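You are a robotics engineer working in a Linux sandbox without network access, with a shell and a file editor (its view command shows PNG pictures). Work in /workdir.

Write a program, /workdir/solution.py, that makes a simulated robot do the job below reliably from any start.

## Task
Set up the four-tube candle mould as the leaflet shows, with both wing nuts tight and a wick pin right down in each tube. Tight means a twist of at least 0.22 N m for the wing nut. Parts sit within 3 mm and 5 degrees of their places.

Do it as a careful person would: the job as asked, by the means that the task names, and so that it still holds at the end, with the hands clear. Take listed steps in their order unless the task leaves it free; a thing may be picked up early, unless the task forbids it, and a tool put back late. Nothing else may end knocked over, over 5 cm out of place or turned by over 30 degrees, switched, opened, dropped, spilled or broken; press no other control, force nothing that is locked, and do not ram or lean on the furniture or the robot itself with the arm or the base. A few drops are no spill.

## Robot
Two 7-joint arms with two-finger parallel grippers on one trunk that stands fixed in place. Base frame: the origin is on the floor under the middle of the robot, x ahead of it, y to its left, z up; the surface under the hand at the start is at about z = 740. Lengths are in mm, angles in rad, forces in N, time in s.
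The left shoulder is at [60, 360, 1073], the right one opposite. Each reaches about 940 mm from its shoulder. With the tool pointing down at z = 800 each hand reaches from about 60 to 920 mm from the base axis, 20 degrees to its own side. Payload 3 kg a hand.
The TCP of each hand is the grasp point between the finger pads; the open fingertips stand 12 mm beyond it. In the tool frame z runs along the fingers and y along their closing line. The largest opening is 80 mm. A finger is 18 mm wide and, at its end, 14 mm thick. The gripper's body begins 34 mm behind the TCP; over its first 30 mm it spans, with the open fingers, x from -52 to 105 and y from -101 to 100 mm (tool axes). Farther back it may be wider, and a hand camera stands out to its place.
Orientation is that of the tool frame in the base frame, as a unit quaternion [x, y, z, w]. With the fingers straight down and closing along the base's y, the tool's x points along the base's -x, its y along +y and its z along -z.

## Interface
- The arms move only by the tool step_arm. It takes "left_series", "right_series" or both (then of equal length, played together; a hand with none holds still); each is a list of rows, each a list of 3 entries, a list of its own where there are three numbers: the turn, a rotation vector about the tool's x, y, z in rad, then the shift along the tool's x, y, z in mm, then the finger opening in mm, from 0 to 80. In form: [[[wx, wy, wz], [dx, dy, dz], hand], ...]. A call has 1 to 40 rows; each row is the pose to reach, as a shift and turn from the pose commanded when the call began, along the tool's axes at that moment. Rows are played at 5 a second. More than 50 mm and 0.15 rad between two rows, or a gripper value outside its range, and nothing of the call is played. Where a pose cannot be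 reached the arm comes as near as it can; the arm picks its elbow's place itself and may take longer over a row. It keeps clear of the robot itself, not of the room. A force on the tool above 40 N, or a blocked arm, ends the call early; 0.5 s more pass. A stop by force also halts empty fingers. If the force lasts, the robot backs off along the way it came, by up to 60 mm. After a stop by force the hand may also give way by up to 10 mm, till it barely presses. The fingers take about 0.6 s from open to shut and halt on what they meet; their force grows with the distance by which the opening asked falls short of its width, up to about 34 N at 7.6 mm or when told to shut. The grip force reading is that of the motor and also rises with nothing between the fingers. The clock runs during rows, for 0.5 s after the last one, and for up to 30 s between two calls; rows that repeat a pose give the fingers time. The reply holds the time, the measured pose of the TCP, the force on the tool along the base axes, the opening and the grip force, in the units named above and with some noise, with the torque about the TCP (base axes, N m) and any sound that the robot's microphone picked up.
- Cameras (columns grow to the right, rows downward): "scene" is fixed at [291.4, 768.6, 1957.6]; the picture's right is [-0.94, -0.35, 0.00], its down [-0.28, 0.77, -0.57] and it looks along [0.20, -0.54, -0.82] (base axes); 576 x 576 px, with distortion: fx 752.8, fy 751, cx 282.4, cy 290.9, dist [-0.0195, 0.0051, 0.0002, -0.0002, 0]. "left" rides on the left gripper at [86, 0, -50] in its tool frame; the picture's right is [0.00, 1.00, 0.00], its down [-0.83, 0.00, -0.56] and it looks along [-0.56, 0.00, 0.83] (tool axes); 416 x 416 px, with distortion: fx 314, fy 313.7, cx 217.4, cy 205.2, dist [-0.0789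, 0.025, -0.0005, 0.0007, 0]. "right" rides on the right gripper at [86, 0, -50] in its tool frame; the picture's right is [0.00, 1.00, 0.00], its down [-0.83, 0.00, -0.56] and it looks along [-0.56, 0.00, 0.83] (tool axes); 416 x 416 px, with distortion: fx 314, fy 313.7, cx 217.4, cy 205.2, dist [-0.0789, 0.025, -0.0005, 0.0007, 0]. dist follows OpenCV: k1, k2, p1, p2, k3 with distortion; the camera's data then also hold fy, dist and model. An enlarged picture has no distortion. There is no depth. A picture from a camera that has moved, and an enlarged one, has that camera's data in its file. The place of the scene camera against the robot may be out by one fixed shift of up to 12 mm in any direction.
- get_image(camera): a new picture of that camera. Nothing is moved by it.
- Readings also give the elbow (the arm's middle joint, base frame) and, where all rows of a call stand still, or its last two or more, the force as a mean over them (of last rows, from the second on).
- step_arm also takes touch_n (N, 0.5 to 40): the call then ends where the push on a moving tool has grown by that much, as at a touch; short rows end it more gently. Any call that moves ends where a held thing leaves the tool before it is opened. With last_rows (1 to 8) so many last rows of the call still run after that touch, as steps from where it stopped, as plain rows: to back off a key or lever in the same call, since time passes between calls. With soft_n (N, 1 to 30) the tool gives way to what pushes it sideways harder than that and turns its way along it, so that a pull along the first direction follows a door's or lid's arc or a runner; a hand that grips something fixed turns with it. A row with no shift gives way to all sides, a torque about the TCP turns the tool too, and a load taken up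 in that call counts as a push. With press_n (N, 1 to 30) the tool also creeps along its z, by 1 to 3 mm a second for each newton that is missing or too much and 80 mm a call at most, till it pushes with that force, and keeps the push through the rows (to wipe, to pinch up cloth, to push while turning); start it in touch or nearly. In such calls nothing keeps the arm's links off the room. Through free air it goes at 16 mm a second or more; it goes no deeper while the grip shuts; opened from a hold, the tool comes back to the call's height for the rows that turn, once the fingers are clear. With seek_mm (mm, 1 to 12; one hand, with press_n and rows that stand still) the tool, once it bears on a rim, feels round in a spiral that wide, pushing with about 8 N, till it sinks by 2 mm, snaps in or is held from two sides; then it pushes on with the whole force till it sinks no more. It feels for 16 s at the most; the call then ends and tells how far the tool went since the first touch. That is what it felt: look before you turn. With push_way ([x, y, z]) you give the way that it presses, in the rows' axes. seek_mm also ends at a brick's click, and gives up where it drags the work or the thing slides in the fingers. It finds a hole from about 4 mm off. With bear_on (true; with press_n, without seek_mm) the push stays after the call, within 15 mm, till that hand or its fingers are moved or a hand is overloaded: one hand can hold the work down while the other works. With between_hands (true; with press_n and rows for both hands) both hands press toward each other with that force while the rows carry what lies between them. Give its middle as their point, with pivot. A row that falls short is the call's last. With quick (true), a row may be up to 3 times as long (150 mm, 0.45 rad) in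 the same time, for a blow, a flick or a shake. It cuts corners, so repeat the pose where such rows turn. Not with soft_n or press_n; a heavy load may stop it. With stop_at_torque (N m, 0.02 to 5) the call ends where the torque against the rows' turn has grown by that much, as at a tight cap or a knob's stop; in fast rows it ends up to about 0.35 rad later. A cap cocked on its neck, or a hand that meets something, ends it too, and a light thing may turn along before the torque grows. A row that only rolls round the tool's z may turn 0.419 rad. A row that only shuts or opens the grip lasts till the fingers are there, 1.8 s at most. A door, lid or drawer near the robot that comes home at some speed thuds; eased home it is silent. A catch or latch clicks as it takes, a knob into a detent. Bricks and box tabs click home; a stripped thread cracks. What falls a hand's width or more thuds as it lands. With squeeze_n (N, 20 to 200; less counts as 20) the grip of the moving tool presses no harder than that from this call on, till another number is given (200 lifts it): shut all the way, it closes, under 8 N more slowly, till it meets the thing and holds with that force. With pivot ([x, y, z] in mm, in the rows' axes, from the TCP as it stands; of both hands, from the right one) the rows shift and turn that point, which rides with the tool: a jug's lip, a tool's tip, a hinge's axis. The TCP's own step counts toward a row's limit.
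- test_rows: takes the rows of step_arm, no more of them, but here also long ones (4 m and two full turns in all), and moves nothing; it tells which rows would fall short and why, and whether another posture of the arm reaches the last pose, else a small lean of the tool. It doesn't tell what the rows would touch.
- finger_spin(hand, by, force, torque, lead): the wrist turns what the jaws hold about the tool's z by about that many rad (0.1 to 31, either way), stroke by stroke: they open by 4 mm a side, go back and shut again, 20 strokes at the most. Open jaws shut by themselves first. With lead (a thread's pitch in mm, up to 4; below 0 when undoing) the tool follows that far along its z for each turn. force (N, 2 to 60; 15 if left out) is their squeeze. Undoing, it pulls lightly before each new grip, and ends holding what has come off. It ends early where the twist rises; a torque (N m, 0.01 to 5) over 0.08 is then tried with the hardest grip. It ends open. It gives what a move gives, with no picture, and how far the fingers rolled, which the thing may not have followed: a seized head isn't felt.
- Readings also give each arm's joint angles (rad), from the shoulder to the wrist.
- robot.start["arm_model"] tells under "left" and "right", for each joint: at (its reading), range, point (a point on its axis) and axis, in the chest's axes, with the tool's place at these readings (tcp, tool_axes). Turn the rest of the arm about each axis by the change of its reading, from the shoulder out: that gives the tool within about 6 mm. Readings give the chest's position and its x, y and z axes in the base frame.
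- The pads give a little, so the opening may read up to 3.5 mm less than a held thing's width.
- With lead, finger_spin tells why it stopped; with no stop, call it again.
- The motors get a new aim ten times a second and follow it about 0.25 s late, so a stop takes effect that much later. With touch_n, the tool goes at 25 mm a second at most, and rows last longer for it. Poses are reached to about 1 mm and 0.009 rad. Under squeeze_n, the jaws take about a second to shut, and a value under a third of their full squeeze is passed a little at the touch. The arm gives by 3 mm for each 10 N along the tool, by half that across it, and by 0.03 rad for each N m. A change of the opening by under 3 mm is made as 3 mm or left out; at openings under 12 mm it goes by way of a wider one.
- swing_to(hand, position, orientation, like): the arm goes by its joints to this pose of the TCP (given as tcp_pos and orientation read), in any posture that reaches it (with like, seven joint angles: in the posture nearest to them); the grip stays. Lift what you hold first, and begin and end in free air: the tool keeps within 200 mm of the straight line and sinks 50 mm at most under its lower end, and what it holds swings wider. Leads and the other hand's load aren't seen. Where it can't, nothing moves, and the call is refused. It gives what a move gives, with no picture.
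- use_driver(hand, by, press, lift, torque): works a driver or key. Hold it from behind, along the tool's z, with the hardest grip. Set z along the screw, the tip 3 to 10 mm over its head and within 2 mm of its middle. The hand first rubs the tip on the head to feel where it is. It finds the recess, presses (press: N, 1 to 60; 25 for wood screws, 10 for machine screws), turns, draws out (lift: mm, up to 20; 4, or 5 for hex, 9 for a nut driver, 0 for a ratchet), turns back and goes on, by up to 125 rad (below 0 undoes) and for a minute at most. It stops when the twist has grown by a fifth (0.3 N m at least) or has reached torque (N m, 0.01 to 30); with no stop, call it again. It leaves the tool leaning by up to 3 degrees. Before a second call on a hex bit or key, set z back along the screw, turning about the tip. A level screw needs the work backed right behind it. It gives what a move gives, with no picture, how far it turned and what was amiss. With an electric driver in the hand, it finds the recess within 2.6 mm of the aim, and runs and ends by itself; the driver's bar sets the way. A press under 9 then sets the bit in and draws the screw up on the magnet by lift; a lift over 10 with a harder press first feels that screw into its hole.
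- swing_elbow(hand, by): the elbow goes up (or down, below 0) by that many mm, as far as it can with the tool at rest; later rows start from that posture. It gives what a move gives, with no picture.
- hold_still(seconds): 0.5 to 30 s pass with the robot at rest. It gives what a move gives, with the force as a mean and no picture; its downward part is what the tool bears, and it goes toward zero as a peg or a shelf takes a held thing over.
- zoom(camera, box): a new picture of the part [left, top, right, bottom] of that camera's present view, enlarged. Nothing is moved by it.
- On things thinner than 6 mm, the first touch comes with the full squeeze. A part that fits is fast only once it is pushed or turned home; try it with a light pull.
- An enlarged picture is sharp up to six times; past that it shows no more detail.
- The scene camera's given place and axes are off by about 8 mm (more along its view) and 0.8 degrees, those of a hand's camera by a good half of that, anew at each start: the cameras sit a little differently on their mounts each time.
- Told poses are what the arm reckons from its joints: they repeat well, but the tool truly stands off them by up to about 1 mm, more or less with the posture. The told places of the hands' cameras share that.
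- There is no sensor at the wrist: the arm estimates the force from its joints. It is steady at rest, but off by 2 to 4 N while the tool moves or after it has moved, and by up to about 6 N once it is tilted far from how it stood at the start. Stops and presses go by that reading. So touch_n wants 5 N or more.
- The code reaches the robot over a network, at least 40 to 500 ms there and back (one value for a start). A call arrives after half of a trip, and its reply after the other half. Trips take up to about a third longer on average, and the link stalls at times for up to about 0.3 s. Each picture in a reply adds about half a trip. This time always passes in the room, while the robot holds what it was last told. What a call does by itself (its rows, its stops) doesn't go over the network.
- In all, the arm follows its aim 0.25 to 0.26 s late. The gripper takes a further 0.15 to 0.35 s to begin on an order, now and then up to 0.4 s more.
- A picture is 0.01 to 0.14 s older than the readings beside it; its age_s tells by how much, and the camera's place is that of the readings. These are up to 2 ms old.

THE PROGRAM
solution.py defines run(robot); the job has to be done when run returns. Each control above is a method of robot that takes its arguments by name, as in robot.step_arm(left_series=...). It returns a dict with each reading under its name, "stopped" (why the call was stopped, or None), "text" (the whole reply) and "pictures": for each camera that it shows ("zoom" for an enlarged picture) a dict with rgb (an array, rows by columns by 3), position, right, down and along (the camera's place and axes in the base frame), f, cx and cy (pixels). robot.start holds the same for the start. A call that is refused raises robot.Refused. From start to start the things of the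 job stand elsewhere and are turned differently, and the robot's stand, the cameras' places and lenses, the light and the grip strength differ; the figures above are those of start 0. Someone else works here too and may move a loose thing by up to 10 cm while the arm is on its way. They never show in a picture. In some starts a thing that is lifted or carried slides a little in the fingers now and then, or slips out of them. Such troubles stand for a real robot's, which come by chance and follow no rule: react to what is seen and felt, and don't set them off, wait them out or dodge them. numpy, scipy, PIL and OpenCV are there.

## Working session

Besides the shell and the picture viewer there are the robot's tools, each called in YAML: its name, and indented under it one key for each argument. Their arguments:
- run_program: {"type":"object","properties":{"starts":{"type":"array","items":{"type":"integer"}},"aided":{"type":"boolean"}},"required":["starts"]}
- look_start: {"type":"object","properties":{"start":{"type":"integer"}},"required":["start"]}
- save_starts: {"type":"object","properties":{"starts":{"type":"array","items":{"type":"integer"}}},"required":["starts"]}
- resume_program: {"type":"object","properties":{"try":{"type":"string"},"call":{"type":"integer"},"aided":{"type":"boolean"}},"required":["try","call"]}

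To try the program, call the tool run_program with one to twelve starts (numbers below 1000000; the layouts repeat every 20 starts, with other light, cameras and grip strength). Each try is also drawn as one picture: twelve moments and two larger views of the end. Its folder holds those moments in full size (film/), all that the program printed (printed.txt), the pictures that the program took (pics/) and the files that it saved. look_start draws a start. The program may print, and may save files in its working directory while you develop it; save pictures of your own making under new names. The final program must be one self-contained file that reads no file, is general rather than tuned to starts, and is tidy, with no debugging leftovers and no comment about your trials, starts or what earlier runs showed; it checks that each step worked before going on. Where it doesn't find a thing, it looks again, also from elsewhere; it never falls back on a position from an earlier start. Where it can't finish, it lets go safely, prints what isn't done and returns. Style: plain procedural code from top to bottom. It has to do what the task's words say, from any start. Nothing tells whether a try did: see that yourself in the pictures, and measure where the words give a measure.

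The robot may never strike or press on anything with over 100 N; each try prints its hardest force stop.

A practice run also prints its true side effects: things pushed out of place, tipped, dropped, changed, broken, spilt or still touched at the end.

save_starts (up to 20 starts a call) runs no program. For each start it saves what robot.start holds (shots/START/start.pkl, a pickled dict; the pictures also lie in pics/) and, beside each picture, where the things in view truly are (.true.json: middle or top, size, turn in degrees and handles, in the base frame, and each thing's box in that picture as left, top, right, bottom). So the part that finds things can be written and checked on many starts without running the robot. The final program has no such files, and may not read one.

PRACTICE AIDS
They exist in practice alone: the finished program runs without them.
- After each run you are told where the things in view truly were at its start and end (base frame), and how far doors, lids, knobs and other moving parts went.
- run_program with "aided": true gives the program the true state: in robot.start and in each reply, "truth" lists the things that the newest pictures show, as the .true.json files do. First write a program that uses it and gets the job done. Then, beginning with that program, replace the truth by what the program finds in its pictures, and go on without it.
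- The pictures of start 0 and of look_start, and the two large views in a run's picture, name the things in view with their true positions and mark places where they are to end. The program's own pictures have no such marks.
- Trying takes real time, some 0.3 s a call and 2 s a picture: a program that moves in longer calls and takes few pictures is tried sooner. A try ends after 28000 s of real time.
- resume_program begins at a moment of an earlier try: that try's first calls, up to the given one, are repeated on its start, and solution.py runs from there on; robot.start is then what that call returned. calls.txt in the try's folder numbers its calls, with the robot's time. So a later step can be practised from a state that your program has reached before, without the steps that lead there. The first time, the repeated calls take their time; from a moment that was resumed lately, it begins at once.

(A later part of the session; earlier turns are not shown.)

```bash
cd /workdir; cat src/50_plan.py src/60_look.py
```

```text
# ---------------------------------------------------------------- keeping clear

CORNER, CELL, CELLS = np.array([0.0, -900.0]), 2.0, (650, 900)
# Sideways and upward gaps to look for, and what it costs to do without each.
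GAPS = ((2.5, 0.5, np.inf), (4.5, 1.0, 6.0), (6.0, 1.5, 2.5), (8.5, 2.0, 1.2), (12.0, 3.0, 0.6))
ASIDE = np.array([650.0, 0.0, 1000.0])
RUN_IN = 90.0
PARK = {"left": pose([330, 600, 1100], tool_down(30)), "right": pose([330, -380, 1120], tool_down(-10))}


def box_skin(low, high, spacing):
    grid = np.stack(np.meshgrid(*(np.linspace(a, b, int((b - a) / spacing) + 2) for a, b in zip(low, high))), -1)
    grid = grid.reshape(-1, 3)
    return grid[(np.isclose(grid, low) | np.isclose(grid, high)).any(1)]


def hand_skin(opening):
    """Points on the hand and on the arm's last link, in the tool frame, the fingertips first."""
    if opening not in HAND_SKINS:
        skins = [box_skin(low, high, 3.5 if k < 4 else 6.0) for k, (low, high) in enumerate(hand_boxes(opening))]
        skins += [box_skin((-32, -92, -158), (32, 92, -102), 8.0)]
        skins += [ring(46 if z > -160 else 58, z, 6.0)[0] for z in range(-102, -300, -7)]
        HAND_SKINS[opening] = np.concatenate(skins)
    return HAND_SKINS[opening]


def arm_skin(hand, angles):
    """Points round the wrist and the forearm."""
    _, axes, joints = forward(hand, angles)
    ball = unit(box_skin((-1, -1, -1), (1, 1, 1), 0.3))
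    middles = [(joints[5] + side * axes[5], 70) for side in (-45, 0, 45)]
    middles += [(joints[5] + share * (joints[3] - joints[5]), 110) for share in (0.25, 0.5, 0.75, 1.0)]
    return np.concatenate([middle + radius * ball for middle, radius in middles])


def cells_of(points):
    row, column = (np.clip((points[:, k] - CORNER[k]) / CELL + 0.5, 0, CELLS[k] - 1).astype(int) for k in (0, 1))
    return row * CELLS[1] + column


def relief(points, sideways, upward):
    """The heights under which nothing may come that is to keep these gaps to the points."""
    heights = np.zeros(CELLS, np.float32)
    np.maximum.at(heights.ravel(), cells_of(points), (points[:, 2] + upward).astype(np.float32))
    span = np.arange(-int(sideways / CELL), int(sideways / CELL) + 1) * CELL
    return cv2.dilate(heights, (np.hypot(span, span[:, None]) <= sideways + 0.4).astype(np.uint8))


def clear_of(heights, points):
    return (points[:, 2] > heights.take(cells_of(points))).all()


def clutter(*spared):
    """Points on all things but the spared ones."""
    return np.concatenate([apply(thing["place"], SHAPES[thing["kind"]][part]) for part in ("skin", "edges")
                           for thing in THINGS if not any(thing is each for each in spared)])


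def surroundings(*spared):
    points = clutter(*spared)
    return {"points": points[points[:, 2] > TRAY + 1],
            "reliefs": [relief(points, sideways, upward) for sideways, upward, _ in GAPS]}


def in_room(points):
    """Whether points stay off the side wall, the back wall and the shelf over the table's back."""
    x, y, z = points.T
    side = min([-530] + [tray["place"][1, 3] - 255 for tray in things("right tray")])
    return (y > side).all() and (x < 1000).all() and not ((x > 680) & (z > 1400)).any()


def floor_at(point):
    for tray in things("left tray", "right tray"):
        if (np.abs(apply(np.linalg.inv(tray["place"]), point)[:2]) < SHAPES[tray["kind"]]["box"][1, :2]).all():
            return TRAY
    return TABLE


def lean_of(tool):
    return np.degrees(np.arccos(np.clip(-tool[2, 2], -1, 1)))


def gap_cost(tool, slanted, opening, around):
    """What it costs that the hand passes close to things, coming from straight above or along its fingers."""
    if slanted:
        if (opening, "reliefs") not in HAND_SKINS:
            HAND_SKINS[opening, "reliefs"] = [relief(hand_skin(opening) + ASIDE, *gaps[:2]) for gaps in GAPS]
        reliefs, points = HAND_SKINS[opening, "reliefs"], apply(np.linalg.inv(tool), around["points"]) + ASIDE
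    else:
        reliefs, points = around["reliefs"], apply(tool, hand_skin(opening))
    close = points[points[:, 2] <= reliefs[-1].take(cells_of(points))]
    return sum(price for heights, (_, _, price) in zip(reliefs, GAPS) if not clear_of(heights, close))


def way_out(tool, slanted):
    return -tool[:3, 2] if slanted else UP


def pose_cost(hand, tool, slanted, opening, around, bound):
    """How awkward it is to come to a tool pose; infinite if that cannot be, or costs over the bound."""
    cost = lean_of(tool) / 20 + 8 * abs(tool[2, 1]) + slanted
    cost += sum(2.0 for other, failed in FAILED_POSES if other == hand and alike(tool, failed, 20, 25))
    if cost >= bound:
        return np.inf
    points = apply(tool, hand_skin(opening))
    floor = np.where(hand_skin(opening)[:, 2] > -9, floor_at(tool[:3, 3]) + 0.8, TRAY + 3)
    run_in = RUN_IN * way_out(tool, slanted)
    if (points[:, 2] < floor).any() or not in_room(points + slanted * run_in):
        return np.inf
    cost += gap_cost(tool, slanted, opening, around)
    angles = posture(hand, tool) if cost < bound else None
    if angles is None or posture(hand, shifted(tool, run_in), angles) is None:
        return np.inf
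    arm = arm_skin(hand, angles)
    if not (clear_of(around["reliefs"][-1], arm) and in_room(arm) and arm[:, 2].min() > TRAY + 25):
        return np.inf
    limits = np.array(WORLD["arm_model"][hand]["range"])
    spare = np.minimum(angles - limits[:, 0], limits[:, 1] - angles)
    swing = abs(angles[2] * np.sin(angles[1]))
    return cost + 2 * np.maximum(0.4 - spare, 0).sum() + 0.15 * abs(angles[6]) + 2 * max(1.1 - angles[3], 0) + 3 * swing


def way_is_free(hand, poses, heights, skin):
    """Whether the arm can follow tool poses with itself and the given points in the tool frame above a relief."""
    angles = ARM[hand]["angles"]
    for tool in poses:
        points = apply(tool, skin)
        if not (clear_of(heights, points) and in_room(points) and points[:, 2].min() > TRAY + 12):
            return False
    for tool in poses[::2] + poses[-1:]:
        angles = posture(hand, tool, angles)
        if angles is None or not (clear_of(heights, arm_skin(hand, angles)) and in_room(arm_skin(hand, angles))):
            return False
    return True


def route(hand, target):
    """Tool poses by which to go up, across as low as is safe, and down to a pose; None if there is no way."""
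    start, held = ARM[hand]["pose"], ARM[hand]["held"]
    skin = np.concatenate([hand_skin(60)] + ([apply(np.linalg.inv(start), skin_of(held))] if held else []))
    points = np.concatenate([clutter(held), apply(ARM[OTHER[hand]]["pose"], hand_skin(80))])
    for gap in (18, 10):
        heights = relief(points, gap, gap)
        for detour in (False, True):
            for level in np.arange(min(start[2, 3], target[2, 3]), 1200, 20):
                corners = [shifted(tool, max(level - tool[2, 3], 0) * UP) for tool in (start, target)]
                if detour:
                    middle = path(hand, *corners, count=2)[0]
                    middle[:2, 3] = 470, 0.5 * middle[1, 3] + 100 * SIDE[hand]
                    corners.insert(1, middle)
                poses = corners[:1] + [tool for pair in zip(corners, corners[1:]) for tool in path(hand, *pair, 14)]
                if way_is_free(hand, poses, heights, skin):
                    return corners + [target]
    return None


def go(robot, hand, *targets, stride=30.0):
    """Go through tool poses in free air, and make sure of getting there."""
    stopped = move(robot, hand, *targets, stride=stride, rest=2)
    if stopped or not is_at(hand, targets[-1], 6):
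        raise Trouble("the %s hand did not get through (%s)" % (hand, stopped or "out of reach"))


def travel(robot, hand, target, opening=None):
    """Take a hand to a pose over all that stands in between, setting its fingers on the way."""
    corners = route(hand, target)
    if corners is None:
        raise Trouble("no free way for the %s hand" % hand)
    if opening is not None and opening != ARM[hand]["grip"]:
        go(robot, hand, corners.pop(0))
        ARM[hand]["grip"] = opening
    go(robot, hand, *corners)


def park(robot, hand):
    if not is_at(hand, PARK[hand], 20):
        travel(robot, hand, PARK[hand])


# ---------------------------------------------------------------- choosing grips

# Each part's holds: its width between the fingers, the height of the point to hold it by, the tool's yaw against it,
# how far the tool may stay beside and behind that point, and how far it may lean against the part's axis.
HOLDS = {"former": [(29.3, 23, 90, (0,), (9.5,), 12), (40.0, 14, 90, (0,), (6.5, 8.5), 180)],
         "tube": [(34.0, 98, 90, (0,), (0.0, 5.0), 180)],
         "trough": [(56.0, 14, 0, (0, -15, 15, -30, 30), (0.0, 4.0), 180)],
         "spacer": [(18.0, 10, 90, (0, -3, 3, -5.5, 5.5), (4.0, 6.5), 180)],
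         "nut": [(41.2, 16, 90, (0, -3.5, 3.5, -5.5, 5.5), (1.0, 5.0, 7.5), 180)],
         "pin": [(13.0, 23, 90, (0, -3.5, 3.5, -5.5, 5.5), (6.5, 8.0), 180)]}
# How much wider than a part the fingers may come down, and what each costs.
OPENINGS = ((14, 0.0), (8, 1.0), (5, 3.0))
TURNED = ("former", "tube", "spacer")
PITCHES = (0, 6, -6, 12, -12, 21, -21, 32)
PITCHES_LYING = (-45, -48, -52, -58, -66, -76, -90, 66, 69, 73, 80, 90, 100)


def upright(thing):
    return thing["place"][2, 2] > 0.95


def roll_of(thing):
    """By how much a lying thing has to be turned about its own axis for its x axis to be level."""
    return np.degrees(np.arctan(-thing["place"][2, 0] / (thing["place"][2, 1] + 1e-9)))


def grips(thing):
    """The ways to hold a thing as it now rests: a small cost, the tool's pose, and the width between the pads."""
    kind, place, found = thing["kind"], thing["place"], []
    pitches, spin = PITCHES, 0.0
    if place[2, 2] < -0.7:
        pitches = [wrap(180 + pitch) for pitch in PITCHES + (-32, 45)]
    elif not upright(thing):
        pitches, spin = PITCHES_LYING, roll_of(thing)
    for width, height, yaw, asides, gaps, lean in HOLDS[kind]:
        centres = [(0.0, pose([0, 0, height], tool_down(yaw + spin + angle, pitch)), width)
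                   for pitch in pitches if abs(pitch) <= lean and (kind != "nut" or abs(spin) < 7)
                   for angle in range(0, 360, 15 if kind in TURNED and not spin else 180)]
        if kind == "nut" and not upright(thing):
            centres += [(1.0, pose([0, 0, 7.75], turn([1, 0, 0], tip) @ tool_down(flip)), 15.5)
                        for tip in (90, -90) for flip in (0, 180)]
        found += [(cost + 0.4 * k + 0.15 * min(abs(aside), 6), place @ centre @ pose([aside, 0, -gap]), width)
                  for cost, centre, width in centres for aside in asides for k, gap in enumerate(gaps)]
    return found


def pinches(thing):
    """Other ways to hold a low thing, good enough to shift it: wherever two of its sides face each other."""
    points = apply(thing["place"], np.concatenate([SHAPES[thing["kind"]][part] for part in ("skin", "edges")]))
    middle, found = skin_of(thing).mean(0), []
    levels = np.arange(floor_at(middle) + 1.5, points[:, 2].max() - 2.5, 2.0)
    for yaw, pitch in [(yaw, pitch) for yaw in range(0, 180, 15) for pitch in (0, 12, -12, 24, -24) if len(levels) < 20]:
        rotation = tool_down(yaw, pitch)
        x, y, z = ((points - middle) @ rotation).T
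        for aside, level in [(aside, level) for aside in np.arange(x.min() - 4, x.max() + 4, 3.0) for level in levels]:
            reach = (level - middle[2] + 9 * abs(rotation[2, 0]) - aside * rotation[2, 0]) / rotation[2, 2]
            between, swept = ((np.abs(x - aside) < 9 + margin) & (z < reach + margin) for margin in (-2.0, 1.5))
            if between.sum() < 8 or np.ptp(y[swept]) > np.ptp(y[between]) + 1.2:
                continue
            low, high = y[between].min(), y[between].max()
            pads = [np.c_[x, z][between & touching] for touching in (y < low + 0.5, y > high - 0.5)]
            skew = np.linalg.norm(pads[0][:, None] - pads[1], axis=-1).min() / (high - low + 4)
            if skew < 0.3 and 2.5 < high - low < 60:
                tool = pose(middle + rotation @ [aside, (low + high) / 2, reach - 12], rotation)
                cost = 2 + 8 * skew + np.hypot(aside, (low + high) / 2) / 25 + 6 / (reach - pads[0][:, 1].min())
                found += [(cost, tool @ pose([0, 0, 0], rot_z(flip)), round(high - low)) for flip in (0, 180)]
    return sorted(found, key=lambda entry: entry[0])


def spun(place, step):
    return [place @ pose([0, 0, 0], rot_z(angle)) for angle in range(0, 360, step)]


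def choose(thing, holds, goals, bound):
    """The hand, the grip and the goal, of a list of (cost, place), with which a thing is best moved; None if none do."""
    if not goals:
        return None
    around, best, placings = surroundings(thing), None, {}
    slants = (False,) if thing["kind"] == "pin" and upright(thing) else (False, True)
    for hand in sorted(HANDS, key=lambda hand: -SIDE[hand] * thing["place"][1, 3]):
        crossing = max(-SIDE[hand] * thing["place"][1, 3], 0) / 40
        for extra, tool, width in holds:
            ends = np.array([goal for _, goal in goals]) @ np.linalg.inv(thing["place"]) @ tool
            keys = [(hand, width, end.tobytes()) for end in np.round(ends, 2) + 0.0]
            for slanted, (spare, tight) in [(slanted, entry) for slanted in slants for entry in OPENINGS]:
                least = min(price + placings.get(key, 0.0) for (price, _), key in zip(goals, keys))
                opening, cost = max(round(width) + spare, 12), crossing + extra + tight
                cost += pose_cost(hand, tool, slanted, opening, around, bound - cost - least)
                for (price, goal), end, key in zip(goals, ends, keys):
                    if key not in placings and cost + price + lean_of(end) / 20 < bound:
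                        placings[key] = pose_cost(hand, end, False, round(width) + 8, around, bound - price)
                    if cost + price + placings.get(key, np.inf) < bound:
                        bound = cost + price + placings[key]
                        best = {"cost": bound, "thing": thing, "hand": hand, "tool": tool, "width": width,
                                "opening": opening, "slanted": slanted, "goal": goal, "end": end}
    return best


def free_spots(thing):
    """The three points on the table or in a tray with most room round them."""
    heights = relief(clutter(thing), 0, 0)
    table = np.zeros(CELLS, np.uint8)
    feet = np.concatenate([skin_of(each) for each in things("left tray", "right tray", "frame", "leaflet")])
    rows, columns = np.unravel_index(cells_of(feet[feet[:, 2] < TABLE + 20]), CELLS)
    cv2.fillConvexPoly(table, cv2.convexHull(np.c_[columns, rows].astype(np.int32)), 1)
    near, tall = (CELL * cv2.distanceTransform(free.astype(np.uint8), cv2.DIST_L2, 5)
                  for free in ((heights < TRAY + 2) & (table > 0), heights < TABLE + 55))
    points = CORNER + CELL * np.stack(np.indices(CELLS), -1)
    room = near - np.abs(SHAPES[thing["kind"]]["box"][:, :2]).max()
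    worth = np.minimum(room, 20 + SHAPES[thing["kind"]]["box"][1, 2]) + 0.3 * np.minimum(tall, 130)
    worth -= np.linalg.norm(points - thing["place"][:2, 3], axis=-1) / 15
    worth[room < 10], spots = -np.inf, []
    while len(spots) < 3 and np.isfinite(worth.max()):
        spot = points[np.unravel_index(worth.argmax(), CELLS)]
        worth[np.linalg.norm(points - spot, axis=-1) < 70] = -np.inf
        spots.append(np.r_[spot, floor_at(np.r_[spot, TABLE])])
    return spots


def resting_goals(thing, attitudes):
    """Free places at which to put a part down in any of these (cost, rotation), at any yaw, with their costs."""
    goals, heights = [], relief(clutter(thing), 9, 0)
    for rank, spot in enumerate(free_spots(thing)):
        for cost, rotation in [(cost, rot_z(yaw) @ rotation) for cost, rotation in attitudes for yaw in range(0, 360, 30)]:
            points = SHAPES[thing["kind"]]["edges"] @ rotation.T
            goal = pose(spot - [*(points.min(0) + points.max(0))[:2] / 2, points[:, 2].min()], rotation)
            if clear_of(heights, (points + goal[:3, 3]) * [1, 1, 0] + (spot[2] + 1) * UP):
                goals.append((cost + 0.3 * rank, goal))
    return goals


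# ---------------------------------------------------------------- looking round

MIDDLES = {"left": (520, 340), "right": (520, -280)}
# What there is to find, how many, and on which hand's side it is sought first.
STOCK = {"leaflet": (1, None), "frame": (1, None), "left tray": (1, "left"), "right tray": (1, "right"),
         "tube": (4, "left"), "former": (4, "left"), "block": (1, "right"), "trough": (1, "right"),
         "pin": (4, "right"), "spacer": (2, "right"), "nut": (2, "right")}


def lacking(kind):
    return STOCK[kind][0] - len(things(kind))


def forget(thing):
    WORLD["last seen"] = middle_of(thing)[:2]
    THINGS[:] = [other for other in THINGS if other is not thing]


def survey(robot):
    """Picture the table from several sides, learn how the cameras sit, and find the things."""
    views = {hand: [] for hand in HANDS}
    for x, distance, yaw, pitch in ((520, 430, 0, 32), (720, 480, 0, 5), (520, 430, -90, 20), (540, 430, -170, 25),
                                    (520, 430, 60, 15)):
        paths = {hand: path(hand, ARM[hand]["pose"], aim([x, MIDDLES[hand][1], TRAY], distance, yaw * SIDE[hand], pitch))
                 for hand in HANDS}
        stopped = play(robot, {hand: poses + poses[-1:] * 2 for hand, poses in paths.items()})
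        if stopped:
            raise Trouble("the hands were stopped while looking round (%s)" % stopped)
        for hand in HANDS:
            views[hand].append(picture(robot, hand))
    for hand in HANDS:
        go(robot, hand, aim([560, 40, TRAY], 470, -20 * SIDE[hand], 15))
        views[hand].append(picture(robot, hand))
        go(robot, hand, PARK[hand])
        ARM[hand]["mount"] = calibrate(views[hand], MIDDLES[hand])
        views[hand] = [mounted(view, ARM[hand]["mount"]) for view in views[hand]]
    between = [views[hand][k] for hand in HANDS for k in (1, -1)]
    search(table_map(between, (760, 0), (150, 330)), "leaflet", 1)
    charts = {None: table_map(between, (560, 30), (200, 260)), "left": table_map(views["left"], (560, 330), (300, 240)),
              "right": table_map(views["right"], (600, -290), (340, 260))}
    for kind, (_, side) in STOCK.items():
        if lacking(kind):
            search(charts[side], kind, lacking(kind))


def views_of(robot, point):
    """Pictures of a part of the table from up to four sides, by the nearer hand."""
    hand, views = "left" if point[1] > 0 else "right", []
    park(robot, OTHER[hand])
    for yaw, pitch in ((0, 28), (-60, 15), (-130, 24), (55, 15), (-20, 0), (20, 10), (-90, 30)):
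        target = aim([point[0], point[1], TRAY], 420, yaw * SIDE[hand], pitch)
        if len(views) < 4 and route(hand, target):
            travel(robot, hand, target, None if ARM[hand]["held"] else 80)
            views.append(picture(robot, hand))
    return views


def find_missing(robot):
    """Look for the things that are not known, first where one was last seen, then further and further from there."""
    near = WORLD.get("last seen", np.array([560.0, 0.0]))
    spots = [np.array([x, y]) for x in (450, 700) for y in (-330, -90, 150, 390)]
    for spot in [near] + sorted(spots, key=lambda spot: np.linalg.norm(spot - near)):
        if any(lacking(kind) for kind in STOCK):
            chart = table_map(views_of(robot, spot), spot, (230, 230))
            for kind in STOCK:
                if lacking(kind) and chart["views"]:
                    search(chart, kind, lacking(kind))


def find_frame(robot):
    """Find the frame anew after it has been moved."""
    old = things("frame")[0]
    forget(old)
    find_missing(robot)
    if lacking("frame"):
        THINGS.append(old)
    frame = things("frame")[0]
    if frame["place"][:3, 0] @ old["place"][:3, 0] < 0:
        frame["place"] = frame["place"] @ pose([0, 0, 0], rot_z(180))
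    carry_parts(frame)
```

```bash
cd /workdir; cat src/70_handle.py src/75_nuts.py
```

```text
# ---------------------------------------------------------------- taking and putting

# For each part: the height of its seat in the frame, how far above that it enters, and round which height and how
# widely the mould's edges are looked at to aim it.
SEATS = {"former": (6.0, 8.0, 14, 48), "tube": (24.0, 12.0, 28, 32), "trough": (128.0, 35.0, 134, 170),
         "spacer": (137.2, 25.6, 156, 14), "nut": (154.2, 8.6, 158, 14), "pin": (137.2, 122.0, 137, 40)}


def mould():
    return things("frame")[0]["place"]


def fingers(robot, hand, opening):
    ARM[hand]["grip"] = opening
    play(robot, {hand: [ARM[hand]["pose"]]})


def has_slipped(hand):
    return bool(ARM[hand]["held"]) and ARM[hand]["opening"] < ARM[hand]["width"] - 6


def check_hold(hand):
    if has_slipped(hand):
        raise Trouble("the %s slipped out of the fingers" % ARM[hand]["held"]["kind"])


def creep(robot, hand, *targets, stride=2.0, touch=7.0):
    """Go on slowly, as far as the last pose or till something is touched."""
    move(robot, hand, *targets, stride=stride, touch_n=touch)
    check_hold(hand)


def press(robot, hand, poses, force, **options):
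    """Go through tool poses while pushing straight down."""
    play(robot, {hand: poses}, press_n=force, push_way=(-ARM[hand]["pose"][2, :3]).tolist(), **options)
    check_hold(hand)


def rise_over(thing, tool, way):
    """How far the tool has to draw back for its fingertips to be level with a thing's top."""
    return (skin_of(thing)[:, 2].max() - apply(tool, [[-9, 0, 12], [9, 0, 12]])[:, 2].min()) / way[2]


def take(robot, plan):
    """Come over a thing, see exactly where it is, grip it and lift it."""
    hand, thing, target = plan["hand"], plan["thing"], plan["tool"]
    kind, way = thing["kind"], way_out(target, plan["slanted"])
    rise = rise_over(thing, target, way)
    back = max(RUN_IN * plan["slanted"], rise + 20)
    park(robot, OTHER[hand])
    travel(robot, hand, shifted(target, back * way), plan["opening"])
    if plan["slanted"]:
        go(robot, hand, shifted(target, (rise + 20) * way), stride=15.0)
    before, views = thing["place"], [close_up(robot, hand, skin_of(thing))]
    fit(thing, views, np.array(thing["slack"]) * [1, 1, 0.25, 1, 1, 1])
    seen = thing["place"] @ np.linalg.inv(before) @ target
    moved = seen[:3, 3] - target[:3, 3]
    target = pose(seen[:3, 3], rot_z(heading(seen[:3, 1]) - heading(target[:3, 1])) @ target[:3, :3])
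    target[2, 3] = max(target[2, 3], plan["tool"][2, 3])
    there = support(thing, views) > 0.5
    if not there or np.linalg.norm(moved) > 2 and gap_cost(target, plan["slanted"], plan["opening"], surroundings(thing)) > 9:
        go(robot, hand, shifted(plan["tool"], back * way), stride=15.0)
        if not there:
            forget(thing)
        raise Trouble("the %s is no longer where it was seen" % kind)
    creep(robot, hand, shifted(target, (rise + 4) * way), target, stride=4.0, touch=8.0)
    if is_at(hand, target, 3):
        fingers(robot, hand, 0)
    if not -4.5 < ARM[hand]["opening"] - plan["width"] < 2.5:
        fingers(robot, hand, plan["opening"])
        go(robot, hand, shifted(ARM[hand]["pose"], back * way), stride=15.0)
        forget(thing)
        raise Trouble("the fingers did not get hold of the %s" % kind)
    plan["origin"], thing["moves"] = thing["place"], thing.get("moves", 0) + 1
    ARM[hand].update(held=thing, hold=np.linalg.inv(target) @ thing["place"], width=ARM[hand]["opening"])
    lift = 70 if kind == "pin" and upright(thing) else back - 15
    go(robot, hand, shifted(target, 4 * UP), shifted(target, 4 * UP + lift * way), stride=10.0)


def sight_held(hand, view):
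    """Correct where the held thing sits in the fingers, where it may have slid or swung."""
    thing, tool = ARM[hand]["held"], ARM[hand]["pose"]
    check_hold(hand)
    for slack in ((1.5, 0.4, 1.5, 0.7, 2.5, 0.7), (5, 0.4, 6, 1, 10, 1)):
        thing["place"] = tool @ ARM[hand]["hold"]
        fit(thing, [view], slack, tool)
        if support(thing, [view]) > 0.55:
            ARM[hand]["hold"] = np.linalg.inv(tool) @ thing["place"]
            return
    raise Trouble("the %s does not sit in the fingers as it should" % thing["kind"])


def sight_mould(view, focus, reach):
    """Correct the mould's place by its edges round a point, and tell whether they are there."""
    frame, views = things("frame")[0], [dict(view, focus=focus, reach=reach)]
    before = frame["place"]
    fit(frame, views, (1.5, 1.5, 0.6, 0, 0, 0.5 if reach > 100 else 0.1), pose(focus))
    there = support(frame, views) > 0.4
    frame["place"] = frame["place"] if there else before
    carry_parts(frame)
    return there


def over(hand, place, height):
    """The tool pose that brings the held thing so high over a place."""
    return shifted(place @ np.linalg.inv(ARM[hand]["hold"]), height * UP)


def height_over(thing, seat):
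    return thing["place"][2, 3] - (mould() @ seat)[2, 3]


def line_up(robot, hand, seat):
    """Bring the held part just over the height at which it enters its seat, by looking at both."""
    part = ARM[hand]["held"]
    _, entry, mouth, reach = SEATS[part["kind"]]
    beside = pose([0, 50 * (part["kind"] == "trough"), 0])
    travel(robot, hand, over(hand, mould() @ seat @ beside, entry + 32))
    for first in (True, False):
        focus = apply(mould(), [seat[0, 3], 0, mouth])
        view = close_up(robot, hand, np.concatenate([skin_of(part), focus + ring(min(reach, 80), 0, 5)[0]]))
        sight_held(hand, view)
        if (first or part["kind"] != "trough") and not sight_mould(view, focus, reach):
            find_frame(robot)
            raise Trouble("the mould was not where it had been seen")
        if first:
            go(robot, hand, over(hand, mould() @ seat, entry + 16), over(hand, mould() @ seat, entry + 8), stride=10.0)


def let_go(robot, hand):
    """Open the fingers and draw them up from the thing."""
    thing = ARM[hand]["held"]
    ARM[hand]["held"] = None
    fingers(robot, hand, int(ARM[hand]["width"]) + 10)
    go(robot, hand, shifted(ARM[hand]["pose"], (rise_over(thing, ARM[hand]["pose"], UP) + 25) * UP), stride=10.0)


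def set_down(robot, hand, goal):
    """Put the held part down for the time being: on the table, or an upright pin into a tube."""
    part = ARM[hand]["held"]
    in_tube = part["kind"] == "pin" and goal[2, 2] > 0.8
    entry = SEATS["pin"][1] if in_tube else 0.0
    travel(robot, hand, over(hand, goal, entry + 32))
    sight_held(hand, close_up(robot, hand, skin_of(part)))
    creep(robot, hand, over(hand, goal, entry + 10), over(hand, goal, 0 if in_tube else -3), stride=4.0)
    if part["place"][2, 3] > goal[2, 3] + (25 if in_tube else 8):
        go(robot, hand, over(hand, goal, entry + 32), stride=15.0)
        raise Trouble("something is in the way of the %s" % part["kind"])
    let_go(robot, hand)
    part["place"], part["slack"] = goal, (4, 4, 4, 8, 8, 8)
    if goal[2, 2] > 0.8:
        floor = TABLE + SEATS["pin"][0] if in_tube else floor_at(goal[:3, 3])
        part["place"] = pose([goal[0, 3], goal[1, 3], floor], rot_z(heading(goal[:3, 0])))
        part["slack"] = (4, 4, 4 * in_tube, in_tube, in_tube, 0 if part["kind"] in TURNED else 12)


def sits_right(robot, hand, part, seat):
    """Whether a picture shows a part in its seat; if so it counts as a part of the mould from now on."""
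    views, spin = [close_up(robot, hand, skin_of(part))], 0 if part["kind"] in TURNED else 3
    for guess in (mould() @ seat, part["place"]):
        part["place"], part["slack"] = guess, (1.5, 1.5, 2, 3, 3, spin)
        fit(part, views, part["slack"])
        if support(part, views) > 0.5:
            if alike(part["place"], mould() @ seat, 2.6, 4):
                part["seat"] = seat
                carry_parts(things("frame")[0])
            break
    return "seat" in part


def put_in(robot, hand, seat):
    """Lower the held part into its seat, feeling for the way in if it catches, and let go."""
    part = ARM[hand]["held"]
    kind, entry = part["kind"], SEATS[part["kind"]][1]
    line_up(robot, hand, seat)
    creep(robot, hand, over(hand, mould() @ seat, entry + 3), over(hand, mould() @ seat, -5), stride=2.0 + 2 * (kind == "pin"))
    for _ in range(2):
        if height_over(part, seat) > 2:
            press(robot, hand, [ARM[hand]["pose"]] * 3, 10, seek_mm=2.5)
    if height_over(part, seat) > entry - 4:
        go(robot, hand, shifted(ARM[hand]["pose"], 30 * UP), stride=10.0)
        raise Trouble("the %s did not go in" % kind)
    let_go(robot, hand)
    if not sits_right(robot, hand, part, seat):
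        raise Trouble("the %s does not sit right" % kind)


# ---------------------------------------------------------------- the wing nuts

THREAD = 1.25
TIGHT = 0.30
# The tool's pose in a nut's frame with the fingers shut on the hub, one on each side of the wings.
FLAT_GRIP = pose([0, 0, 15.5], tool_down(0))


def best_sweep(hands, nut, seat, grip, span):
    """The hand, the first if it can, that turns a nut clockwise by a span of degrees, and the nut's seat at the start."""
    around, seats = surroundings(nut), spun(seat, 15)
    for hand in hands:
        tools = [mould() @ place @ grip for place in seats]
        costs = np.array([pose_cost(hand, tool, False, 52, around, np.inf) for tool in tools])
        totals = np.full(len(seats), np.inf)
        for k in range(len(seats)):
            window = k - np.arange(span // 15 + 1)
            if tool_yaw(hand, tools[k]) > tool_yaw(hand, tools[window[-1]]):
                totals[k] = costs[window].max() + costs[window].mean()
        if np.isfinite(totals.min()):
            return hand, seats[totals.argmin()]
    raise Trouble("there is no room to turn the wing nut")


def start_nut(robot, hand, seat):
    """Set the held nut on its stud and turn it till a light pull shows that the thread has caught."""
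    nut, span = ARM[hand]["held"], 165
    _, seat = best_sweep([hand], nut, seat, np.linalg.inv(ARM[hand]["hold"]), span)
    line_up(robot, hand, seat)
    creep(robot, hand, over(hand, mould() @ seat, SEATS["nut"][1] + 3), over(hand, mould() @ seat, 0), stride=1.0)
    stud = pose(nut["place"][:3, 3])
    press(robot, hand, [nudge([0, 0, 0, 0, 0, -angle], stud) @ ARM[hand]["pose"] for angle in np.linspace(0, span, 22)], 5)
    low = ARM[hand]["pose"]
    creep(robot, hand, shifted(low, 7 * UP), stride=1.0)
    if not is_at(hand, low, 3.5):
        go(robot, hand, shifted(ARM[hand]["pose"], 25 * UP), stride=10.0)
        raise Trouble("the wing nut did not catch its thread")
    nut["seat"] = np.linalg.inv(mould()) @ pose(nut["place"][:3, 3], rot_z(heading(nut["place"][:3, 0])))
    nut["hand"] = hand
    let_go(robot, hand)


def sight_nut(robot, hand, nut):
    """Correct a nut's height on its stud and the way its wings point."""
    views, guess = [close_up(robot, hand, skin_of(nut))], nut["place"]
    for spin in (12, 45, 90, 135):
        nut["place"] = guess @ pose([0, 0, 0], rot_z(spin))
        fit(nut, views, (0.6, 0.6, 0.8, 0, 0, 18))
        fit(nut, views, (0.3, 0.3, 0.4, 0, 0, 4))
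        if support(nut, views) > 0.55:
            nut["place"] = pose([*guess[:2, 3], (guess[2, 3] + nut["place"][2, 3]) / 2], nut["place"][:3, :3])
            nut["seat"] = np.linalg.inv(mould()) @ nut["place"]
            return
    nut["place"] = guess
    raise Trouble("the wing nut does not show on its stud")


def roll_to(robot, hand, yaw, step, **options):
    """Roll an upright tool round its own axis to a yaw, and return the twist that it feels there at rest."""
    angle = tool_yaw(hand, ARM[hand]["pose"]) - yaw
    count = int(abs(angle) / step) + 1
    play(robot, {hand: [ARM[hand]["pose"] @ pose([0, 0, 0], rot_z(angle * min(k / count, 1))) for k in range(1, count + 3)]},
         **options)
    return ARM[hand]["moment"][2]


def stroke(robot, hand, nut, last, idle):
    """Grip a nut and turn it as far as the last yaw, or till it is tight; let go, and return its twist."""
    yaw = first = tool_yaw(hand, ARM[hand]["pose"])
    height, twist = height_over(nut, seat_of("nut", 0)), idle
    fingers(robot, hand, 0)
    for _ in range(40):
        if 11 < ARM[hand]["opening"] < 19 and yaw > last + 3 and twist - idle < TIGHT + 0.08:
            if twist - idle > 0.1:
                twist = roll_to(robot, hand, yaw - 5, 6)
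            else:
                roll_to(robot, hand, last, 22 if height > 2 else 7, stop_at_torque=0.6)
                twist = roll_to(robot, hand, tool_yaw(hand, ARM[hand]["pose"]) - 3, 6)
            yaw = tool_yaw(hand, ARM[hand]["pose"])
    held = ARM[hand]["pose"]
    fingers(robot, hand, 54)
    pulled = (held - ARM[hand]["pose"])[:2, 3]
    nut["place"] = pose(nut["place"][:3, 3] + [*(0.6 * pulled), -min(THREAD * (first - yaw) / 360, max(height, 0))],
                        rot_z(yaw - first) @ nut["place"][:3, :3])
    return twist


def tighten(robot, nut):
    """Run a nut down its stud, half a turn at a time, till the twist that it takes shows it to be tight."""
    span = 210
    carry_parts(things("frame")[0])
    hand, first = best_sweep([nut["hand"], OTHER[nut["hand"]]], nut, nut["seat"], FLAT_GRIP, span)
    last, idle = tool_yaw(hand, mould() @ first @ FLAT_GRIP) - span, None

    def astride():
        yaw = last + span - (last + span - heading(nut["place"][:3, 0])) % 180
        return pose(apply(nut["place"], FLAT_GRIP[:3, 3]), tool_down(yaw))

    park(robot, OTHER[hand])
    travel(robot, hand, shifted(astride(), 40 * UP), 54)
    sight_nut(robot, hand, nut)
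    go(robot, hand, shifted(astride(), 40 * UP), shifted(astride(), 20 * UP))
    for _ in range(26):
        roll_to(robot, hand, tool_yaw(hand, astride()), 22)
        go(robot, hand, astride(), stride=8.0)
        twist = stroke(robot, hand, nut, last, ARM[hand]["moment"][2] if idle is None else idle)
        idle = ARM[hand]["moment"][2]
        sight_nut(robot, hand, nut)
        if twist - idle > TIGHT:
            nut["tight"] = height_over(nut, seat_of("nut", 0)) < 2
            break
    go(robot, hand, shifted(ARM[hand]["pose"], 45 * UP), stride=10.0)
    if not nut.get("tight"):
        raise Trouble("the wing nut did not come tight on its spacer")
```

```bash
cd /workdir; cat src/80_steps.py src/90_run.py; cat dev/dbg.py
```

```text
# ---------------------------------------------------------------- what to move next

def seat_of(kind, x):
    return pose([x, 0, SEATS[kind][0]], rot_z(90 if kind == "pin" else 0))


def seated(kind, x):
    """The parts of a kind that sit in the mould at this place along it: one or none."""
    return [part for part in things(kind) if "seat" in part and abs(part["seat"][0, 3] - x) < 5]


def at_mould(part):
    return (np.abs(apply(np.linalg.inv(mould()), middle_of(part))[:2]) < SHAPES["frame"]["box"][1, :2]).all()


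def tipped(part, degrees):
    """The attitude of a fallen part when its axis is turned to so many degrees from upright."""
    return turn([1, 0, 0], degrees) @ rot_z(0 if part["kind"] == "nut" else -roll_of(part))


def standing_goals(part):
    """Places at which a fallen part stands up when let go, though held a little tipped; for a pin, the free tubes."""
    if part["kind"] == "pin":
        return [(rise / 5, shifted(place, rise * UP)) for x in SLOTS if not seated("pin", x)
                for rise in (3, 12) for place in spun(mould() @ seat_of("pin", x), 15)]
    tips = (0,) if part["kind"] == "tube" else (0, 10, -10, 18, -18, 24, -24, 29, -29)
    return resting_goals(part, [(abs(tip) / 4, tipped(part, tip)) for tip in tips])


def roomy_goals(part):
    """Free places to shift a part to; for a fallen one, priced by how well it can be taken there to be stood up."""
    if upright(part):
        return [] if part["kind"] == "pin" else resting_goals(part, [(0.0, part["place"][:3, :3])])
    around, goals = surroundings(part), []
    as_it_is = (2 + 15 * abs(part["place"][2, 2]), part["place"][:3, :3])
    for price, place in resting_goals(part, [(0.0, tipped(part, 90)), (0.0, tipped(part, -90)), as_it_is]):
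        ease = 12.0
        for _, tool, width in grips(dict(part, place=place)):
            if tool[:3, 2] @ place[:3, 2] < -0.35:
                ease = min([ease] + [pose_cost(hand, tool, True, round(width) + 14, around, ease) for hand in HANDS])
        goals.append((price + ease, place))
    return goals


def next_move(kind, x):
    """The plan for the next move toward filling a seat: into it if that can be, else to a handier place."""
    def seat_goals(_):
        return [(0.0, place) for place in spun(mould() @ seat_of(kind, x), 180 if kind in ("trough", "pin") else 15)]

    loose = [part for part in things(*HOLDS) if "seat" not in part]
    wanted = [part for part in loose if part["kind"] == kind]
    wanted = [part for part in wanted if at_mould(part)] or wanted
    standing, fallen = ([part for part in wanted if upright(part) == state] for state in (True, False))
    gaps = [(min(np.linalg.norm(skin_of(part) - middle_of(other), axis=1).min() for other in wanted), part)
            for part in loose if wanted and part["kind"] not in (kind, "trough")]
    beside = [part for gap, part in sorted(gaps, key=lambda entry: entry[0]) if gap < 110]
    choices = [(standing * (kind != "pin"), seat_goals, 12), (fallen, standing_goals, 22), (fallen, roomy_goals, 35),
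               (standing, seat_goals, 12), (standing, roomy_goals, 18), (standing, seat_goals, 45),
               (fallen, standing_goals, 45), (wanted, roomy_goals, 60)] + [([part], roomy_goals, 60) for part in beside]
    for parts, goals_for, bound in choices:
        plan = None
        for part in parts:
            if goals_for is not roomy_goals or part.get("moves", 0) < 4:
                holds = grips(part) + (pinches(part) if goals_for is roomy_goals else [])
                plan = choose(part, holds, goals_for(part), plan["cost"] if plan else bound) or plan
        if plan:
            return dict(plan, seat=np.linalg.inv(mould()) @ plan["goal"] if goals_for is seat_goals else None)
    raise Trouble("no %s can be brought to its seat" % kind)


# ---------------------------------------------------------------- the job

STEPS = ([(kind, SLOTS[k]) for kind in ("former", "tube") for k in (0, 3, 1, 2)] + [("trough", 0.0)]
         + [(kind, x) for kind in ("spacer", "nut") for x in STUDS] + [("pin", x) for x in SLOTS])


def is_done(kind, x):
    return any(kind != "nut" or part.get("tight") for part in seated(kind, x))


def deliver(robot, plan):
    """Bring the held part where the plan wants it, or back where it was if that has failed three times."""
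    hand, part = plan["hand"], plan["thing"]
    plan["tries"] = plan.get("tries", 0) + 1
    if plan["tries"] > 3 and part["kind"] != "pin":
        set_down(robot, hand, plan["origin"])
    elif plan["seat"] is None:
        set_down(robot, hand, plan["goal"])
    elif part["kind"] == "nut":
        start_nut(robot, hand, plan["seat"])
    else:
        put_in(robot, hand, plan["seat"])


def recover(robot, plan):
    """Find out what a failed move has left behind, and look for whatever is lost."""
    note(robot.hold_still(seconds=1.5))
    if plan:
        FAILED_POSES.extend((plan["hand"], plan[end]) for end in ("tool", "end"))
    if plan and has_slipped(plan["hand"]):
        hand, part = plan["hand"], plan["thing"]
        let_go(robot, hand)
        close = plan["seat"] is not None and np.linalg.norm((part["place"] - mould() @ plan["seat"])[:2, 3]) < 15
        if not (close and sits_right(robot, hand, part, plan["seat"])):
            forget(part)
    find_missing(robot)


def fill_seat(robot, kind, x):
    """Do one step of the leaflet, in as many moves and tries as it takes."""
    plan, failed = None, False
    for _ in range(14):
        try:
            if failed:
                recover(robot, plan)
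            if not seated(kind, x):
                if not (plan and ARM[plan["hand"]]["held"]):
                    plan = next_move(kind, x)
                    take(robot, plan)
                deliver(robot, plan)
            if kind == "nut" and seated(kind, x):
                tighten(robot, seated(kind, x)[0])
            failed = False
        except (Trouble, robot.Refused) as trouble:
            print("Setback:", trouble)
            failed = True
        if is_done(kind, x):
            return
    raise Trouble("too many setbacks with the %s" % kind)


def withdraw(robot, hand):
    """Lower anything still held till it rests, let go of it, and take the hand out of the way."""
    try:
        if ARM[hand]["held"]:
            drop = skin_of(ARM[hand]["held"])[:, 2].min() - TABLE
            move(robot, hand, shifted(ARM[hand]["pose"], -(drop + 3) * UP), stride=4.0, touch_n=6.0)
            let_go(robot, hand)
        park(robot, hand)
    except (Trouble, robot.Refused) as trouble:
        print("The %s hand stays where it is: %s" % (hand, trouble))


def run(robot):
    wake(robot)
    try:
        survey(robot)
        find_missing(robot)
        if lacking("frame"):
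            raise Trouble("the mould's frame was not found")
        for kind, x in STEPS:
            fill_seat(robot, kind, x)
    except (Trouble, robot.Refused) as trouble:
        print("Stopped:", trouble)
    for hand in HANDS:
        withdraw(robot, hand)
    left = ["%s at %+.0f mm" % step for step in STEPS if not is_done(*step)]
    print("Not done: " + ", ".join(left) if left else "The mould is set up.")

# ======== development only
import pickle, glob, os, time as _time, traceback
np.set_printoptions(precision=2, suppress=True, linewidth=200)
LOG = open('log.txt', 'w'); DBG = {'n': 0, 'time': 0, 'quiet': False, 'pic': 0, 'views': []}
def log(*a):
    print('[%d %.0f]' % (DBG['n'], DBG['time']), *a, file=LOG, flush=True)
_print = print
def print(*a, **k):
    _print(*a, **k)
    if 'file' not in k: log('PRINT', *a)
class Spy:
    def __init__(s, robot): s.r = robot; s.start = robot.start; s.Refused = robot.Refused
    def __getattr__(s, name):
        def call(**k):
            r = getattr(s.r, name)(**k); DBG['n'] += 1; DBG['time'] = r.get('time', DBG['time']); DBG['last'] = r
            opts = {a: b for a, b in k.items() if not a.endswith(('_series', '_way'))}
            if name not in ('get_image', 'zoom') and (r.get('stopped') or opts or 'sound' in r['text'] or 'heard' in r['text']):
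                h = k.get('hand') or ('left' if 'left_series' in k else 'right')
                extra = [l for l in r['text'].split('\n') if not l.startswith(('left_', 'right_', 'time', 'chest', 'left joints', 'right joints'))]
                log(name, h[0], opts, 'pos', np.array(r.get(h + '_tcp_pos')), 'F', np.array(r.get(h + '_wrist_force')), 'M', np.array(r.get(h + '_moment')), 'open', r.get(h + '_opening'), '|', ' '.join(extra).replace('the force on the tool changed by as much as was asked', 'touch').split('; the commanded pose now')[0][:200])
            return r
        return call
_fit = fit
def fit(thing, views, slack, pivot=None):
    before = thing['place']; _fit(thing, views, slack, pivot)
    if DBG['quiet']: return
    P = pose(skin_of(thing).mean(0)) if pivot is None else pivot
    d = np.linalg.inv(P) @ thing['place'] @ np.linalg.inv(before) @ P
    v = views[-1]; im = cv2.resize(v['rgb'], None, fx=1.5, fy=1.5, interpolation=cv2.INTER_CUBIC)
    for p in np.rint((outline_in(v, thing)[1] + .5) * 1.5 - .5).astype(int): im[max(p[1], 0):p[1] + 1, max(p[0], 0):p[0] + 1] = (255, 255, 0)
    DBG['pic'] += 1; os.makedirs('fits', exist_ok=True); cv2.imwrite('fits/%03d.jpg' % DBG['pic'], im[..., ::-1])
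    pickle.dump(dict(views=views, thing=[k for k, t in enumerate(THINGS) if t is thing], THINGS=THINGS, before=before, slack=slack, pivot=pivot, me=thing), open('fits/%03d.pkl' % DBG['pic'], 'wb'))
    log('  fit#%d' % DBG['pic'], thing['kind'], 'held' if any(ARM[h]['held'] is thing for h in HANDS) else '', d[:3, 3], np.degrees(Rotation.from_matrix(d[:3, :3]).as_rotvec()), 'sup %.2f' % support(thing, views), 'at', thing['place'][:3, 3])
_search = search
def search(chart, kind, count):
    DBG['quiet'] = True; r = _search(chart, kind, count); DBG['quiet'] = False
    log('search', kind, count, [(np.round(middle_of(t)).astype(int).tolist(), int(np.degrees(np.arccos(np.clip(t['place'][2, 2], -1, 1))))) for t in r]); return r
_take = take
def take(robot, plan):
    T = plan['tool']
    log('TAKE', plan['thing']['kind'], plan['hand'], 'cost %.1f lean %.0f yaw %.0f' % (plan['cost'], lean_of(T), tool_yaw(plan['hand'], T)), 'slanted' * plan['slanted'], 'open', plan['opening'], T[:3, 3], 'to seat' if plan['seat'] is not None else 'to rest %s tip %.0f' % (plan['goal'][:3, 3], np.degrees(np.arccos(plan['goal'][2, 2] * .99999))))
    _take(robot, plan); log('  width', ARM[plan['hand']]['opening'])
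def checkpoint(tag):
    pickle.dump(dict(ARM=ARM, WORLD=WORLD, THINGS=THINGS, time=DBG['time'], n=DBG['n'], tag=tag), open('state_%04d.pkl' % DBG['n'], 'wb')); log('CHECKPOINT', tag)
def restore(robot):
    if robot.start.get('time', 0) < 0.5: return False
    for f in sorted(glob.glob('/workdir/runs/*/state_*.pkl'), reverse=True):
        S = pickle.load(open(f, 'rb'))
        if abs(S['time'] - robot.start['time']) < 0.3 and all(np.linalg.norm(S['ARM'][h]['pose'][:3, 3] - robot.start[h + '_tcp_pos']) < 1 for h in HANDS):
            ARM.update(S['ARM']); WORLD.update(S['WORLD']); THINGS[:] = S['THINGS']; DBG.update(n=S['n'], time=S['time']); note(robot.start); log('RESTORED', f); return True
    raise RuntimeError('no state for time %s' % robot.start['time'])

_fill_seat = fill_seat
def fill_seat(robot, kind, x):
    if is_done(kind, x): return
    checkpoint('%s %d' % (kind, x)); _fill_seat(robot, kind, x)
_let_go = let_go
def let_go(robot, hand):
    log('  let go', ARM[hand]['held']['kind'], ARM[hand]['held']['place'][:3, 3], 'F', ARM[hand]['force']); _let_go(robot, hand)
_roll_to, _stroke = roll_to, stroke
def roll_to(robot, hand, yaw, step, **o):
    m = _roll_to(robot, hand, yaw, step, **o)
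    if ARM[hand]['opening'] < 30 and not o: log('     M %.2f' % m, 'yaw %.0f' % tool_yaw(hand, ARM[hand]['pose']), 'open', ARM[hand]['opening'], 'F', ARM[hand]['force'])
    return m
def stroke(robot, hand, nut, last, idle):
    y = tool_yaw(hand, ARM[hand]['pose']); m = _stroke(robot, hand, nut, last, idle)
    log('  STROKE %s from %.0f twist %.2f idle %.2f' % (hand, y, m - ARM[hand]['moment'][2], ARM[hand]['moment'][2]), 'nut', nut['place'][:3, 3], 'h %.1f' % height_over(nut, seat_of('nut', 0))); return m
_wake, _survey, _run = wake, survey, run
def run(robot):
    global wake, survey
    robot = Spy(robot); t0 = _time.time()
    if restore(robot): wake = survey = lambda robot: None
    try: _run(robot)
    except Exception: print(traceback.format_exc())
    checkpoint('end'); log('REAL %.0f s, cpu %.0f s' % (_time.time() - t0, _time.process_time()))

_go = go
def go(robot, hand, *targets, stride=30.0):
    try: _go(robot, hand, *targets, stride=stride)
    except Trouble:
        d = np.linalg.inv(targets[-1]) @ ARM[hand]['pose']
        log('GO FAILED', targets[-1][:3, 3], 'miss', d[:3, 3], np.degrees(Rotation.from_matrix(d[:3, :3]).as_rotvec()), ARM[hand]['angles'], DBG['last']['text'][-300:].replace('\n', ' ')); raise
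_route = route
def route(hand, target):
    r = _route(hand, target)
    if r is None: log('NO ROUTE', hand, target[:3, 3]); pickle.dump(dict(ARM=ARM, WORLD=WORLD, THINGS=THINGS, hand=hand, target=target), open('noroute_%04d.pkl' % DBG['n'], 'wb'))
    return r
```

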